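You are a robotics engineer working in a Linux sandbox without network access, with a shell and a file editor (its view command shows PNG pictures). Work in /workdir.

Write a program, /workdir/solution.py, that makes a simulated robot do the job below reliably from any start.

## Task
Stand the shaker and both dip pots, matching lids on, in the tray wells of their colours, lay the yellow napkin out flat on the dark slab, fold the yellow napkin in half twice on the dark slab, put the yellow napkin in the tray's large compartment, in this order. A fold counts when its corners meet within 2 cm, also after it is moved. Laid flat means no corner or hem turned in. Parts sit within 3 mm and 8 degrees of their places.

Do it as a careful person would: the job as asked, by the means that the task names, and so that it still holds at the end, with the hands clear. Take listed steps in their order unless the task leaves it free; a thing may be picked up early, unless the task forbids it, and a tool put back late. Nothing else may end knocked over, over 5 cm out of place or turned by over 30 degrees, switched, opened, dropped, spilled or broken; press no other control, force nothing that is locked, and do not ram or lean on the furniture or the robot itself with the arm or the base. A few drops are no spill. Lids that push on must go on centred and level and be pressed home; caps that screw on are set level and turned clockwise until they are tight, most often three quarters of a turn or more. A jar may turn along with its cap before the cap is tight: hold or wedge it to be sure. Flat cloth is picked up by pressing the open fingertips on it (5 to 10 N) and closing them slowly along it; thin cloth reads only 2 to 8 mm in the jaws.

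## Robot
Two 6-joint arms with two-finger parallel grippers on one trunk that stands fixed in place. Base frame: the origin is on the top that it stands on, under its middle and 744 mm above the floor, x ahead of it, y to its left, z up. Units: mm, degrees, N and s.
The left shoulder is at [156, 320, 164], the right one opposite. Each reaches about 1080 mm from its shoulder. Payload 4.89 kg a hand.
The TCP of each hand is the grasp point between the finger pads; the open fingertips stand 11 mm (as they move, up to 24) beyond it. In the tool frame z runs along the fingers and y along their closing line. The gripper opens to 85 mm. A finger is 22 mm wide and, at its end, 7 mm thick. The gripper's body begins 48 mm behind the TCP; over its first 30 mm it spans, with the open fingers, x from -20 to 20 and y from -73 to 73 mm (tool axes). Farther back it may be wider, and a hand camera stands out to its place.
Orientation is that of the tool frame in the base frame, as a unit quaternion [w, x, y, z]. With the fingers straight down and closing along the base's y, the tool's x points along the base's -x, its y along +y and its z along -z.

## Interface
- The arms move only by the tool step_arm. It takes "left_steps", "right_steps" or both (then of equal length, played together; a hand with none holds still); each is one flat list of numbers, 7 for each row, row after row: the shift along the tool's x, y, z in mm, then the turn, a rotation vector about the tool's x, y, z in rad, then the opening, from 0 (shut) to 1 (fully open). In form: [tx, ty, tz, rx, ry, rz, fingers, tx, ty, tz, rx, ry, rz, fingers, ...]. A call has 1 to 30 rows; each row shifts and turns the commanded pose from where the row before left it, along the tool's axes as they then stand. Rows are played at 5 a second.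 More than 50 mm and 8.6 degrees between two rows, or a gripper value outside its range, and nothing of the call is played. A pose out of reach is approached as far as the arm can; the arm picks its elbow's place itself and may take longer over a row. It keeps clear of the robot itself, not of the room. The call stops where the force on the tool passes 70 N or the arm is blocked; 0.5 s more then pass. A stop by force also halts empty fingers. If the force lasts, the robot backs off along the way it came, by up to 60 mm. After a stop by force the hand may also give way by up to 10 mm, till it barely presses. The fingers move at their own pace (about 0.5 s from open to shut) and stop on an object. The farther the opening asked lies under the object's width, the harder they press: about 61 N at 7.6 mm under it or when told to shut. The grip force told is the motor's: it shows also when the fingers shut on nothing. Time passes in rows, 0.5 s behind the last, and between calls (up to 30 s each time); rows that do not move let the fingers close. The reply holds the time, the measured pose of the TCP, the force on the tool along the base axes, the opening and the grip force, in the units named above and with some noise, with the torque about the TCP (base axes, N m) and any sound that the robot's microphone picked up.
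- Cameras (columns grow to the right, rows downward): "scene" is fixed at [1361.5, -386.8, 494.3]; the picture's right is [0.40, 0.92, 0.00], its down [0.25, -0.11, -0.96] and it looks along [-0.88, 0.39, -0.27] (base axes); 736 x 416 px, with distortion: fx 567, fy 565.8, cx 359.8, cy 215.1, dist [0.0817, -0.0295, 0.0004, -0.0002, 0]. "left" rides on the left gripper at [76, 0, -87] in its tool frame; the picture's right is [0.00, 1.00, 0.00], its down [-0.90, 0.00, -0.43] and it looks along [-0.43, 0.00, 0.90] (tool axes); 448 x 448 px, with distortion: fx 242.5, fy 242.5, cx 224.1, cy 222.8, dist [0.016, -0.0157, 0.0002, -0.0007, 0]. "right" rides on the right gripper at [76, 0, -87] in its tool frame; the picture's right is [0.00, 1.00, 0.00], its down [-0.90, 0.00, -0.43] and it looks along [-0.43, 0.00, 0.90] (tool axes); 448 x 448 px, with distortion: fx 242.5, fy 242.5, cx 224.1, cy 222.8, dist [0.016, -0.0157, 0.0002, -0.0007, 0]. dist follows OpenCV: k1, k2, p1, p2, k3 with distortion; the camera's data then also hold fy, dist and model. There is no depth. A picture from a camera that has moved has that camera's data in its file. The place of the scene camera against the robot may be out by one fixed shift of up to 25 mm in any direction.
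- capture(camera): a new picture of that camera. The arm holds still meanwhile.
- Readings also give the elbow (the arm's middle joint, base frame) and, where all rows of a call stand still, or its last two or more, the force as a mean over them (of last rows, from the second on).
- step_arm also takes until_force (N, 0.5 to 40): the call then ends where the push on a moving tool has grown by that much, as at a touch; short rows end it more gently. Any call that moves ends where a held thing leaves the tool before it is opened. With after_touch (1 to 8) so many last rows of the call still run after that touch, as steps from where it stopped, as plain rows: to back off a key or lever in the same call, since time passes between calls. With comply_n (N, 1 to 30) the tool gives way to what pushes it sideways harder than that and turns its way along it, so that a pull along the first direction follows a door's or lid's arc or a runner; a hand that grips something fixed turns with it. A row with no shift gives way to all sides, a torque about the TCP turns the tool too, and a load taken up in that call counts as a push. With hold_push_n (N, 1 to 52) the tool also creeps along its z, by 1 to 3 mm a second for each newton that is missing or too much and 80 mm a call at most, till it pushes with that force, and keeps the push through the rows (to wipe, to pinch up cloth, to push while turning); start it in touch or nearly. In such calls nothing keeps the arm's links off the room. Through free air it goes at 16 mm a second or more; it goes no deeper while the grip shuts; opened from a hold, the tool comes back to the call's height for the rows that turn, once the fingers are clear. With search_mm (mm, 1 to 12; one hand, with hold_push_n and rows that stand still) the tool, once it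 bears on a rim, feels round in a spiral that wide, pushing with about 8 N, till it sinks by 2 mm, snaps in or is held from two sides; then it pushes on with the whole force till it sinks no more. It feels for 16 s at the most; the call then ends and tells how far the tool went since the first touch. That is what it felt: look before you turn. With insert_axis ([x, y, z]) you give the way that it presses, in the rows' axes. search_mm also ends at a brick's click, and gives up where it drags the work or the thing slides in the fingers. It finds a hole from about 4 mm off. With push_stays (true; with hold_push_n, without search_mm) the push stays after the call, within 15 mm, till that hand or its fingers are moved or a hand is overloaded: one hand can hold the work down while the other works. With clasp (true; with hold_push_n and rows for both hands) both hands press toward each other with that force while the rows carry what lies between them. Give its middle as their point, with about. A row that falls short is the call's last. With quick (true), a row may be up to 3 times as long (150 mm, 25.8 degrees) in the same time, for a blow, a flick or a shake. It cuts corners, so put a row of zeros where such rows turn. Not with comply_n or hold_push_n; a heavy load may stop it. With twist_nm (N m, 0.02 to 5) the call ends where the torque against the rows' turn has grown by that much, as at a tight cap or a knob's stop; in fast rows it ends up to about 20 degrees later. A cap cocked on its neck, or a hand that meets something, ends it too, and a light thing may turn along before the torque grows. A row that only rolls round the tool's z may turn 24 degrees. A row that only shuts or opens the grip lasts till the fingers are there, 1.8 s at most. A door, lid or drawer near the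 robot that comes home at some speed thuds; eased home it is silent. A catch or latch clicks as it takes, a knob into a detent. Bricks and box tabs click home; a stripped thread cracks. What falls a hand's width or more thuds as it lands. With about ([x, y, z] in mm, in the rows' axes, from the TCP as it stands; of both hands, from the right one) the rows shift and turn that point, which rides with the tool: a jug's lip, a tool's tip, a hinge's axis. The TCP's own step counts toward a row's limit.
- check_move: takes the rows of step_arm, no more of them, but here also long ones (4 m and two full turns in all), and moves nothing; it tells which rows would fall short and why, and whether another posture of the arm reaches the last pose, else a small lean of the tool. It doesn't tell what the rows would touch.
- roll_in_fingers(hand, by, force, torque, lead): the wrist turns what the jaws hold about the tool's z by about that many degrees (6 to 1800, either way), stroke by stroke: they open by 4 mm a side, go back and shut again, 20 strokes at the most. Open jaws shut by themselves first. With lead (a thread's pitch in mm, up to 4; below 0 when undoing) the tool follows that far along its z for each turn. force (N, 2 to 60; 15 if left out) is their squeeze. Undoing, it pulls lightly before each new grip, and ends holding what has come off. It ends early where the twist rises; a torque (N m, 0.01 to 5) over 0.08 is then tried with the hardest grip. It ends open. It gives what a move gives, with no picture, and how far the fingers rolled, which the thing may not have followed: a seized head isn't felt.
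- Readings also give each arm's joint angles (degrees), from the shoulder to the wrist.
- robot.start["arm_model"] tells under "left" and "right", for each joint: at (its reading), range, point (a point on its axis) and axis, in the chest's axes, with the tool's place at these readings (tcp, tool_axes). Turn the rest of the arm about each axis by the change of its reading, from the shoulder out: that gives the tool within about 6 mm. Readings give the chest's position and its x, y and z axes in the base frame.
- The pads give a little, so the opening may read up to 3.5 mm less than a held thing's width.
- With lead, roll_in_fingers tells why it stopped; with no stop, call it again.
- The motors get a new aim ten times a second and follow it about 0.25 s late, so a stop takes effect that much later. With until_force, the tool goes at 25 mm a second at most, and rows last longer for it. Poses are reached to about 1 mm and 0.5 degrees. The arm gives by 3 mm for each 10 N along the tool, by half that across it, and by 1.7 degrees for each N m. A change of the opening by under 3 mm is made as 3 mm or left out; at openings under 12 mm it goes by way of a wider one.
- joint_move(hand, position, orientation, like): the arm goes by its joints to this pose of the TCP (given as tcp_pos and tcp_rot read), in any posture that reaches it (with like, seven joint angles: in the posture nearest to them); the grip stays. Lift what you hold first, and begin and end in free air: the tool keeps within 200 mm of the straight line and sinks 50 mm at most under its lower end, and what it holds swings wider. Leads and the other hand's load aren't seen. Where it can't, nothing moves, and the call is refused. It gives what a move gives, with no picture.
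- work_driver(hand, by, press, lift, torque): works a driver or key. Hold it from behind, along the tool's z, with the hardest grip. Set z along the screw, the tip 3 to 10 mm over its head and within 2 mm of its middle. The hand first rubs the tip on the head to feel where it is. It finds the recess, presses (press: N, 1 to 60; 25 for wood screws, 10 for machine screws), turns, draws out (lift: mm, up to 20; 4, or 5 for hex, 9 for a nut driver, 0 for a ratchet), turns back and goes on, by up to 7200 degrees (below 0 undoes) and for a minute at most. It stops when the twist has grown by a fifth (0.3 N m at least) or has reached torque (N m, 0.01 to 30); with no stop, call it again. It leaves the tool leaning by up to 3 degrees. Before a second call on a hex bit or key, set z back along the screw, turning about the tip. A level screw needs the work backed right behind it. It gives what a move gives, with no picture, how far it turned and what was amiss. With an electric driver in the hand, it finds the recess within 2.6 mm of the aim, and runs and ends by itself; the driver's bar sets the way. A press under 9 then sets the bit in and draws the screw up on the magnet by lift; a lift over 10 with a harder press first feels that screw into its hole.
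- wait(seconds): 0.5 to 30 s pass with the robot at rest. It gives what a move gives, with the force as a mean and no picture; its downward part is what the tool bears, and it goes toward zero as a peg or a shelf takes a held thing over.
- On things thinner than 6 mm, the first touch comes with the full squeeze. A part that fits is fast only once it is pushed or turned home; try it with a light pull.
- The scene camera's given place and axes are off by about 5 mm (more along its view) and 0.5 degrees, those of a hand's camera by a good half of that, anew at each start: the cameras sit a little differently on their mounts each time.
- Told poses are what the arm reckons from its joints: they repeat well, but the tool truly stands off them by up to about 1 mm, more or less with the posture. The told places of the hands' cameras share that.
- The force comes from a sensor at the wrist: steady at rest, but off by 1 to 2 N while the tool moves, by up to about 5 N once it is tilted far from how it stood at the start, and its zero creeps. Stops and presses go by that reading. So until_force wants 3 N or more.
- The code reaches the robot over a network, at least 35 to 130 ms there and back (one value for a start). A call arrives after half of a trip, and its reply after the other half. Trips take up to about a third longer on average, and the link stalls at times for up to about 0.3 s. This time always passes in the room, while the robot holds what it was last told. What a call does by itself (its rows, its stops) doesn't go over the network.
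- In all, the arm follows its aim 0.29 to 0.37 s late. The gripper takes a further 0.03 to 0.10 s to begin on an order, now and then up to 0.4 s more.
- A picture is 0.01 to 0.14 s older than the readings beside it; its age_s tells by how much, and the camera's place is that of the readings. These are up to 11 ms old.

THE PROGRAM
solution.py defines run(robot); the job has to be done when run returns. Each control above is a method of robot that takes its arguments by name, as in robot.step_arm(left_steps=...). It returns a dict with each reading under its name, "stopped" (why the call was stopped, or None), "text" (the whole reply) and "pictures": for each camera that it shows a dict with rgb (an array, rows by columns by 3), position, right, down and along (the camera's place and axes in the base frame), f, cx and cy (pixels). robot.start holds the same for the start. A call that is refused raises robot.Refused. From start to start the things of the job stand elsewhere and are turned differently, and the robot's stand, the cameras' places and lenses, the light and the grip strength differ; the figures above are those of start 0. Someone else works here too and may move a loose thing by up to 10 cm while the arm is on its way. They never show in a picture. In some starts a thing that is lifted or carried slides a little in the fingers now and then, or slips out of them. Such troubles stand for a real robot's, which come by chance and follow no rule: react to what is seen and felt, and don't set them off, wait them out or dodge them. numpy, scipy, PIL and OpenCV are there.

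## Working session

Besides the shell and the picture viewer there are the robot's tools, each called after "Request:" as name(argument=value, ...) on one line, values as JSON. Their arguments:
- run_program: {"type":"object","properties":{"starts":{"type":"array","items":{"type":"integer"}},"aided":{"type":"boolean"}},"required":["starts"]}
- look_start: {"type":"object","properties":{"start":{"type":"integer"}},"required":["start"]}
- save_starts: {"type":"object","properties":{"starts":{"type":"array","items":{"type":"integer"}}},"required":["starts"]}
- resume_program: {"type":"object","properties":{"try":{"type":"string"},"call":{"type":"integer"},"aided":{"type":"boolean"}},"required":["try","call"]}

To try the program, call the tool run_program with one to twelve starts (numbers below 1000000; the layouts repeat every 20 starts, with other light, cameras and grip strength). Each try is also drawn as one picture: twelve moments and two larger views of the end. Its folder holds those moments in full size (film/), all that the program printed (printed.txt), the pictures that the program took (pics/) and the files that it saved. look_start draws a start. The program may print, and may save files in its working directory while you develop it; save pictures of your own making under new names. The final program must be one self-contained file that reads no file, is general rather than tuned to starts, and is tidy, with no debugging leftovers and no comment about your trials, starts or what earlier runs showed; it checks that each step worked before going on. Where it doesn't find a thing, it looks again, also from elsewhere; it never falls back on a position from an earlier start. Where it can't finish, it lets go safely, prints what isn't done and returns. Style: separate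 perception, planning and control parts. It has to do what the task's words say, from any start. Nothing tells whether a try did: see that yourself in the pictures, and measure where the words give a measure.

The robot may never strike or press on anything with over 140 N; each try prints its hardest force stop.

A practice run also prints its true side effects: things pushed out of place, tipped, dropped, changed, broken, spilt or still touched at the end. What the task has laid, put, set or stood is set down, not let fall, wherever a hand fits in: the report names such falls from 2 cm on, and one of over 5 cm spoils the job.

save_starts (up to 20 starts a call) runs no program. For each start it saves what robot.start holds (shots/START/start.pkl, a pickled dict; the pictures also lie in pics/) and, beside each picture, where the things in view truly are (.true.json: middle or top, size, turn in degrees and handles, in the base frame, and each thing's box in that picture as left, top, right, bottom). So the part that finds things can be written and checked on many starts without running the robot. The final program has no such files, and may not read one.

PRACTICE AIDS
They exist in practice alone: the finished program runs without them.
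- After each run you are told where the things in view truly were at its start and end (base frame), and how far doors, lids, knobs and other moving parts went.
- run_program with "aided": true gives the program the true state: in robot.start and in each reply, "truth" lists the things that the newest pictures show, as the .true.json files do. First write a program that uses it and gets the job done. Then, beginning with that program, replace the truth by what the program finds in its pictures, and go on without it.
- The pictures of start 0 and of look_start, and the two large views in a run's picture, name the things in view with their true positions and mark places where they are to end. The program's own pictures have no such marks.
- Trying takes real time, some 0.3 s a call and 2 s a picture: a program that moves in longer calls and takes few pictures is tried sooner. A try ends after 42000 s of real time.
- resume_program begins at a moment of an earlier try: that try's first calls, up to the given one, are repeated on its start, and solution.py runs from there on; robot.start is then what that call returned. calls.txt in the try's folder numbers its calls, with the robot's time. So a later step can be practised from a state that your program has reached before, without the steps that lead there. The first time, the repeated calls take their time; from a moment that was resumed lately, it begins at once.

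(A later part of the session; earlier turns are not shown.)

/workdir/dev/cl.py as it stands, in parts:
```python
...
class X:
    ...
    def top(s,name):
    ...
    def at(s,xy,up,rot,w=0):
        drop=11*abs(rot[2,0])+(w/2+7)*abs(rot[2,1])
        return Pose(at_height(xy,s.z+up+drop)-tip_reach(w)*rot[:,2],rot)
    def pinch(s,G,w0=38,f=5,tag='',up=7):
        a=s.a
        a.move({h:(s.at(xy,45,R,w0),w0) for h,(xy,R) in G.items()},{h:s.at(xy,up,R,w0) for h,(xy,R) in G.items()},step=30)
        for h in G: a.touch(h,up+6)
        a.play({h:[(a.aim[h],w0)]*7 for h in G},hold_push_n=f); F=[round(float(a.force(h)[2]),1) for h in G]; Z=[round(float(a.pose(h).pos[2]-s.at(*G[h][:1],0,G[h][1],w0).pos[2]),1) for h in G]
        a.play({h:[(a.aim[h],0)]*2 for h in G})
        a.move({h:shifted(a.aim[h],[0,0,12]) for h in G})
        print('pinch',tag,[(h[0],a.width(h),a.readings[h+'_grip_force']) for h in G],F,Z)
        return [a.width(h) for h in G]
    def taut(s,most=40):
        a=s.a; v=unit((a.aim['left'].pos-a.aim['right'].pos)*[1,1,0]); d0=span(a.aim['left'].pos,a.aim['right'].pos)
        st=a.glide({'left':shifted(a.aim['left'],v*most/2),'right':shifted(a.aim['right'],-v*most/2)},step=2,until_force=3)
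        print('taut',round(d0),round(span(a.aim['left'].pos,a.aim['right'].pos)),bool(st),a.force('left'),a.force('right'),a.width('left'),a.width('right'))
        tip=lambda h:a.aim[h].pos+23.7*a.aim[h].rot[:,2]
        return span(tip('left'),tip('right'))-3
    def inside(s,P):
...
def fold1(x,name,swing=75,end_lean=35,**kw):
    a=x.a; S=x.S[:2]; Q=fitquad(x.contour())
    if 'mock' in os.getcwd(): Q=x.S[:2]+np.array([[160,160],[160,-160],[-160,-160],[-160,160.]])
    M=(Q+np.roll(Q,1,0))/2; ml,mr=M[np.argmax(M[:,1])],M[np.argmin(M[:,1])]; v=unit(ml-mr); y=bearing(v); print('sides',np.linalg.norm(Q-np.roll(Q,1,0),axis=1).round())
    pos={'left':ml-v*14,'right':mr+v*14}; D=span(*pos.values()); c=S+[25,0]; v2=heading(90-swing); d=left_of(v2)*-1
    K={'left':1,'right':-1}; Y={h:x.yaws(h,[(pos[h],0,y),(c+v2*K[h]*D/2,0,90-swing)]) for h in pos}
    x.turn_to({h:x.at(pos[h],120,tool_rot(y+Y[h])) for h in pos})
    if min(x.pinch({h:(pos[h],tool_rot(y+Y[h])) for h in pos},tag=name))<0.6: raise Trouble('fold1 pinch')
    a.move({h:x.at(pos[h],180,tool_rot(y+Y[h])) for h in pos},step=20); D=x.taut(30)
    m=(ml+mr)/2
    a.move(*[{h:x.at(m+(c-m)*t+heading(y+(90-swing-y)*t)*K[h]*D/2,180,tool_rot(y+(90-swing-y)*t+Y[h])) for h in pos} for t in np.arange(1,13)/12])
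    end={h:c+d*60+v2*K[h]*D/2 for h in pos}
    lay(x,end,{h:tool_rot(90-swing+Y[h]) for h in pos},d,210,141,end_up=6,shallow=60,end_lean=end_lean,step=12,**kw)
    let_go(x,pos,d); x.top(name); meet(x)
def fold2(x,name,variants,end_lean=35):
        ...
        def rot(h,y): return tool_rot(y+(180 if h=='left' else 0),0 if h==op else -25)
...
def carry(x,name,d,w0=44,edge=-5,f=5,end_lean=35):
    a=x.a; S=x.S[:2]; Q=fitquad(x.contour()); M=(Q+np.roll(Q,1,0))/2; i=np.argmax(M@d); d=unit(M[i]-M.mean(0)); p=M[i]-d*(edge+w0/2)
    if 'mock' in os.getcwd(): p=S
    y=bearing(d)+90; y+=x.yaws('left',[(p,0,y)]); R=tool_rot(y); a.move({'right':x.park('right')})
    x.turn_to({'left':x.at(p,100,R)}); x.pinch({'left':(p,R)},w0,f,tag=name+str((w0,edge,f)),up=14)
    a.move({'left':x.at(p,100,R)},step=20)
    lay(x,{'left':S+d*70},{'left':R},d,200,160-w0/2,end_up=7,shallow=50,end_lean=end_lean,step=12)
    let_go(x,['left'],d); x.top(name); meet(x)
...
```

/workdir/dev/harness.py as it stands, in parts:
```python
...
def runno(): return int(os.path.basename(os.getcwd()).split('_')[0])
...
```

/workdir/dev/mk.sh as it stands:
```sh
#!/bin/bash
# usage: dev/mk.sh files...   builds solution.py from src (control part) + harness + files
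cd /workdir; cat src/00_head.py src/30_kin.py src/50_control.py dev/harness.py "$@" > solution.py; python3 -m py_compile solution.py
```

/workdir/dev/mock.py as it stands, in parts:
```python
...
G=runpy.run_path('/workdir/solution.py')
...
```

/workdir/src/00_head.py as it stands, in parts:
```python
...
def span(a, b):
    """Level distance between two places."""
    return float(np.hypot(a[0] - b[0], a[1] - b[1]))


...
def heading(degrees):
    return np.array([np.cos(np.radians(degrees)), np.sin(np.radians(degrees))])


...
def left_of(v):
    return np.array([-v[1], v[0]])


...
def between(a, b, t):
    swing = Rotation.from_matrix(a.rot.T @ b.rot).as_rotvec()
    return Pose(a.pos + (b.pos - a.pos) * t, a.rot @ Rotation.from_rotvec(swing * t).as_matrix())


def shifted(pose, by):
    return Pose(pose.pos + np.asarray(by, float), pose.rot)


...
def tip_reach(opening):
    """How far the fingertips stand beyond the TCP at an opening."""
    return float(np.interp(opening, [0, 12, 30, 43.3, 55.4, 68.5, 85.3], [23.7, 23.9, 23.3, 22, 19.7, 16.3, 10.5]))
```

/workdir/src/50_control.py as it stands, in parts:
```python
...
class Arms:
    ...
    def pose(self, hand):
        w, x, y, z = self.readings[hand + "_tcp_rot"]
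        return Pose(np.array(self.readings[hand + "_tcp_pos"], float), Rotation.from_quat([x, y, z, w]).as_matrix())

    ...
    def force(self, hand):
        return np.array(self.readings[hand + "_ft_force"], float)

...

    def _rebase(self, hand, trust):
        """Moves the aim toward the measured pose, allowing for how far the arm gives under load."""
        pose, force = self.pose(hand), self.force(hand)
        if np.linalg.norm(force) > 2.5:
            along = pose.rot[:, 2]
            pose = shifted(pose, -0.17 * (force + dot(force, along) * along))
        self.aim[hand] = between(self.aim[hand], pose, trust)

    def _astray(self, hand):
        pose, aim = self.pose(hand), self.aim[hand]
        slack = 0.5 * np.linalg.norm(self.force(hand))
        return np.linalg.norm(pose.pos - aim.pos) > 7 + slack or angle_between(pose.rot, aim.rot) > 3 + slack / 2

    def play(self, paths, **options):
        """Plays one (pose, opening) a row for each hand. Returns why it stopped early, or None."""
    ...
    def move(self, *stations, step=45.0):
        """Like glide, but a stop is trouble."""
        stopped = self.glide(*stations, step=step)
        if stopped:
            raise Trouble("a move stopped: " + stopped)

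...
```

```bash
cd /workdir && grep -n "stopped" runs/013_start29/log.txt | grep -v "as much as was asked" | cut -c1-260; grep -A3 -B3 -E "passe|70 N|over" runs/013_start29/log.txt | cut -c1-170 | head -20; sed -n '/#41 /,/#46 /p;/#59 /,/#65 /p' runs/013_start29/log.txt | cut -c1-190; grep -h -E "^  #.*step.*w38" runs/013_start*/log.txt | grep -oE "F\[[^]]*\]" | awk -F'[][,]' '{print int($4)}' | sort -n | uniq -c | tr '\n' ' '
```

```text
65:  #53 t99.8 step L [184.9, 153.6, 16.1] F[-0.3, -0.4, 0.4] w1.9 g18 R [192.2, -133.1, 15.4] F[-0.2, -0.4, 4.4] w1.9 g6 stopped in row 1 (left hand): the force on the tool passed its limit at 82 N (the readings are from after the  
101:    raise Trouble("a move stopped: " + stopped)
102:<run_path>.Trouble: a move stopped: fell short
  #50 t93.6 step L [184.4, 154.4, 15.0] F[-0.5, -0.5, 1.6] w37.9 g0 stopped in row 4 (left hand): the force on the tool changed by as much as was asked; the commanded pos
  #51 t95.0 step R [192.0, -133.7, 14.5] F[-0.2, -0.2, 1.3] w38.4 g0 stopped in row 4 (right hand): the force on the tool changed by as much as was asked; the commanded p
  #52 t97.0 step L [184.9, 154.1, 14.8] F[0.2, 0.2, 5.3] w38.4 g1 R [192.3, -133.7, 14.2] F[-0.7, -0.9, 7.6] w38.4 g1  
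  #53 t99.8 step L [184.9, 153.6, 16.1] F[-0.3, -0.4, 0.4] w1.9 g18 R [192.2, -133.1, 15.4] F[-0.2, -0.4, 4.4] w1.9 g6 stopped in row 1 (left hand): the force on the tool
  #54 t100.7 step L [185.2, 153.4, 27.8] F[-0.2, -0.2, -0.4] w1.9 g19 R [192.2, -133.2, 26.8] F[0.4, -0.4, -0.9] w1.9 g7  
pinch t3 [('l', 1.9, 18.6), ('r', 1.9, 6.9)] [5.3, 7.6] [2.3, 1.7]
  #55 t102.9 step L [293.0, 169.5, 213.8] F[0.1, -0.2, -0.2] w1.9 g18 R [292.9, -118.9, 214.6] F[0.1, 0.1, -0.2] w1.9 g7  
  #41 cap005 scene
  #42 t80.2 step L [442.6, 168.4, 18.0] F[0.2, -1.3, 0.3] w1.7 g38 R [443.0, -119.3, 17.3] F[0.5, 1.3, 0.2] w1.9 g13  
  #43 t81.5 step L [442.8, 168.5, 18.0] F[0.1, -0.2, 0.0] w37.7 g0 R [442.9, -119.1, 17.6] F[0.6, 0.2, -0.2] w37.9 g0  
  #44 t82.6 step L [443.1, 168.6, 58.0] F[-0.6, 0.0, -0.9] w37.7 g0 R [442.3, -119.1, 57.4] F[0.6, 0.2, -0.3] w37.9 g0  
  #45 t83.6 step L [442.5, 168.6, 120.2] F[-0.8, 0.5, -0.4] w37.7 g0 R [442.3, -119.3, 120.2] F[0.5, 0.1, -0.7] w37.9 g0  
  #46 t86.7 step L [419.2, 400.2, 300.1] F[-0.1, 0.3, -0.7] w85.2 g0 R [371.9, 25.2, 380.2] F[0.2, -0.8, 0.2] w85.2 g0  
  #59 cap007 scene
  #60 t112.1 step L [211.8, 178.0, 18.2] F[-0.1, -0.2, 0.4] w1.9 g19 R [213.1, -127.2, 17.7] F[1.5, -0.5, 3.6] w1.9 g6  
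  #61 t113.2 step L [212.1, 177.9, 15.9] F[-0.4, -0.1, 2.2] w1.9 g18 stopped in row 3 (left hand): the force on the tool changed by as much as was asked; the commanded pose now li 
  #62 t114.5 step R [213.4, -126.2, 15.7] F[0.5, 0.6, 1.6] w1.9 g7 stopped in row 4 (right hand): the force on the tool changed by as much as was asked; the commanded pose now l 
  #63 t117.0 step L [184.3, 177.1, 14.7] F[-0.2, -0.4, 2.7] w38.4 g0 R [184.8, -126.8, 13.8] F[1.5, -0.6, 2.9] w38.4 g1  
  #64 t118.0 step L [183.3, 178.0, 53.9] F[0.1, -0.1, -0.6] w37.9 g0 R [184.6, -127.0, 52.3] F[0.6, -0.3, -0.5] w37.9 g0  
  #65 t119.1 step L [183.6, 177.8, 120.4] F[-0.4, -0.3, -0.8] w37.9 g0 R [185.1, -126.6, 120.1] F[0.2, 0.0, -0.3] w37.9 g0  
     64 0      11 1       5 2       7 3       2 4       9 5       2 6       1 7       1 8       1 10       1 22 
```

```bash
cd /workdir && python3 - <<'E'
s=open('src/50_control.py').read()
a=s.index('    def _rebase'); b=s.index('    def _astray')
s=s[:a]+'''    def _rebase(self, hand, trust):
        self.aim[hand] = between(self.aim[hand], self.pose(hand), trust)

'''+s[b:]
open('src/50_control.py','w').write(s)
s=open('dev/cl.py').read()
a=s.index("        a.play({h:[(a.aim[h],w0)]*7"); b=s.index("        a.move({h:shifted(a.aim[h],[0,0,12])")
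s=s[:a]+'''        Z=[round(float(a.pose(h).pos[2]-s.at(*G[h][:1],0,G[h][1],w0).pos[2]),1) for h in G]
        P={h:shifted(a.aim[h],[0,0,-f*0.36]) for h in G}
        a.play({h:[(P[h],w0)]*2+[(shifted(P[h],-P[h].rot[:,2]*(tip_reach(0)-tip_reach(w0))*t),0) for t in(.9,1)] for h in G}); F=[round(float(a.force(h)[2]),1) for h in G]
'''+s[b:]
s=s.replace("v2=heading(90-swing); d=left_of(v2)*-1","v2=heading(90-swing); d=left_of(v2)")
s=s.replace("end={h:c+d*60+v2*K[h]*D/2 for h in pos}","end={h:c+d*85+v2*K[h]*D/2 for h in pos}")
s=s.replace("return span(tip('left'),tip('right'))-3","return span(tip('left'),tip('right'))-6")
open('dev/cl.py','w').write(s)
E
cat > dev/e13.py <<'E'
def main(robot):
    x=X(robot); a=x.a; k=runno()%4
    x.top('t0')
    fold1(x,'t5')
    V=[(14,38,5),(14,50,9),(4,38,6),(8,60,8)]
    d=fold2(x,'t6',V[k:]+V[:k]); carry(x,'t7',d); carry(x,'t8',d,w0=60,edge=-8)
E
dev/mk.sh dev/cl.py dev/e13.py; python3 dev/mock.py 5 runs/013_start5/cap006.pk; grep cap006 runs/013_start78/log.txt
```

```text
ROOM -2 left 25.6 [474. 126.  34.] [   4.   18.  138.  169.   57. -157.]
ROOM -10 left 25.8 [472. 134.  29.] [   3.   18.  139.  169.   57. -159.]
ROOM -18 left 26.0 [470. 142.  23.] [   1.   19.  140.  170.   57. -160.]
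ROOM -18 left 26.8 [470. 142.  23.] [   1.   19.  140.  170.   57. -160.]
ROOM -24 left 27.8 [469. 148.  32.] [   1.   17.  140.  167.   56. -161.]
ROOM -29 left 28.0 [467. 153.  40.] [  -0.   14.  140.  165.   56. -162.]
ROOM -34 left 28.2 [466. 159.  48.] [  -1.   12.  141.  163.   56. -163.]
ROOM -22 left 29.8 [466. 159. 120.] [  -1.    0.  137.  147.   56. -163.]
mock done 5 122
  #49 cap006 right
```

Request:
resume_program(try="013_start5", call=49, aided=true)

```text
start 5: the program ran to its end; ended at 125 s after 17 calls; force stops 0; side effects: tt napkin is still touched; picture: runs/014_start5/film.png
truly, at the start (base frame, mm): bamboo tasting tray middle [463.0, 421.0, 4.0], turned 165.0 degrees; salsa pot middle [7.0, -131.0, 16.0], turned -96.0 degrees; salsa pot lid middle [219.0, -428.0, 8.0], turned 159.0 degrees; guacamole pot middle [333.0, -335.0, 16.0], turned -44.0 degrees; guacamole pot lid middle [149.0, -209.0, 8.0], turned 102.0 degrees; pepper shaker middle [407.0, -252.0, 25.0], turned 47.0 degrees; yellow napkin middle [297.0, 36.0, -1.0], its own corners [[315.0, 137.0, -5.0], [452.0, 169.0, -6.0], [372.0, 81.0, -4.0], [227.0, -129.0, -5.0]], 43% lying open; dark slab top [318.0, 6.0, -6.0], turned -100.0 degrees; tray's large compartment top [475.0, 466.0, 0.0], turned 165.0 degrees
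truly, at the end (base frame, mm): bamboo tasting tray middle [463.0, 421.0, 4.0], turned 165.0 degrees; salsa pot middle [7.0, -131.0, 16.0], turned -96.0 degrees; salsa pot lid middle [219.0, -428.0, 8.0], turned 159.0 degrees; guacamole pot middle [333.0, -335.0, 16.0], turned -44.0 degrees; guacamole pot lid middle [149.0, -209.0, 8.0], turned 102.0 degrees; pepper shaker middle [407.0, -252.0, 25.0], turned 47.0 degrees; yellow napkin middle [343.0, 7.0, -1.0], its own corners [[523.0, -20.0, -4.0], [513.0, -22.0, -6.0], [210.0, -104.0, -6.0], [215.0, -111.0, -6.0]], 48% lying open; dark slab top [318.0, 6.0, -6.0], turned -100.0 degrees; tray's large compartment top [475.0, 466.0, 0.0], turned 165.0 degrees; spice tin leaflet middle [-200.0, 100.0, 117.0], turned -100.0 degrees
EXC _lean),st(0,end_up,end_lean),step=step)
    ~~~~~~^^^^^^^^^^^^^^^^^^^^^^^^^^^^^^^^^^^^^^^^^^^^^^^^^^^^^^^^^^^^^^^^^^^^^^^^^^^^^^^^^^^^^^^^^^^^^^^^^^^^^^^^^^^^^^^^^^
  File "solution.py", line 300, in move
    raise Trouble("a move stopped: " + stopped)
<run_path>.Trouble: a move stopped: fell short
```

Request:
resume_program(try="013_start53", call=49, aided=true)

```text
start 53: the program ran to its end; ended at 126 s after 17 calls; force stops 0; side effects: tt napkin is still touched; picture: runs/015_start53/film.png
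truly, at the start (base frame, mm): bamboo tasting tray middle [364.0, 396.0, 8.0], turned -101.0 degrees; salsa pot middle [449.0, -210.0, 19.0], turned -144.0 degrees; salsa pot lid middle [438.0, -312.0, 12.0], turned 104.0 degrees; guacamole pot middle [206.0, -325.0, 19.0], turned 92.0 degrees; guacamole pot lid middle [338.0, -356.0, 12.0], turned 180.0 degrees; pepper shaker middle [298.0, -211.0, 28.0], turned -28.0 degrees; yellow napkin middle [279.0, 48.0, 4.0], its own corners [[284.0, 149.0, 0.0], [417.0, 197.0, -1.0], [347.0, 100.0, 1.0], [229.0, -125.0, 0.0]], 43% lying open; dark slab top [303.0, 20.0, -1.0], turned -93.0 degrees; tray's large compartment top [321.0, 404.0, 4.0], turned -101.0 degrees
truly, at the end (base frame, mm): bamboo tasting tray middle [364.0, 396.0, 8.0], turned -101.0 degrees; salsa pot middle [449.0, -210.0, 19.0], turned -144.0 degrees; salsa pot lid middle [438.0, -312.0, 12.0], turned 104.0 degrees; guacamole pot middle [206.0, -325.0, 19.0], turned 92.0 degrees; guacamole pot lid middle [338.0, -356.0, 12.0], turned 180.0 degrees; pepper shaker middle [298.0, -211.0, 28.0], turned -28.0 degrees; yellow napkin middle [329.0, 14.0, 6.0], its own corners [[515.0, -10.0, -1.0], [492.0, -15.0, -1.0], [184.0, -86.0, 2.0], [217.0, -104.0, -1.0]], 48% lying open; dark slab top [303.0, 20.0, -1.0], turned -93.0 degrees; tray's large compartment top [321.0, 404.0, 4.0], turned -101.0 degrees; spice tin leaflet middle [-223.0, 51.0, 141.0], turned -93.0 degrees
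EXC _lean),st(0,end_up,end_lean),step=step)
    ~~~~~~^^^^^^^^^^^^^^^^^^^^^^^^^^^^^^^^^^^^^^^^^^^^^^^^^^^^^^^^^^^^^^^^^^^^^^^^^^^^^^^^^^^^^^^^^^^^^^^^^^^^^^^^^^^^^^^^^^
  File "solution.py", line 300, in move
    raise Trouble("a move stopped: " + stopped)
<run_path>.Trouble: a move stopped: fell short
```

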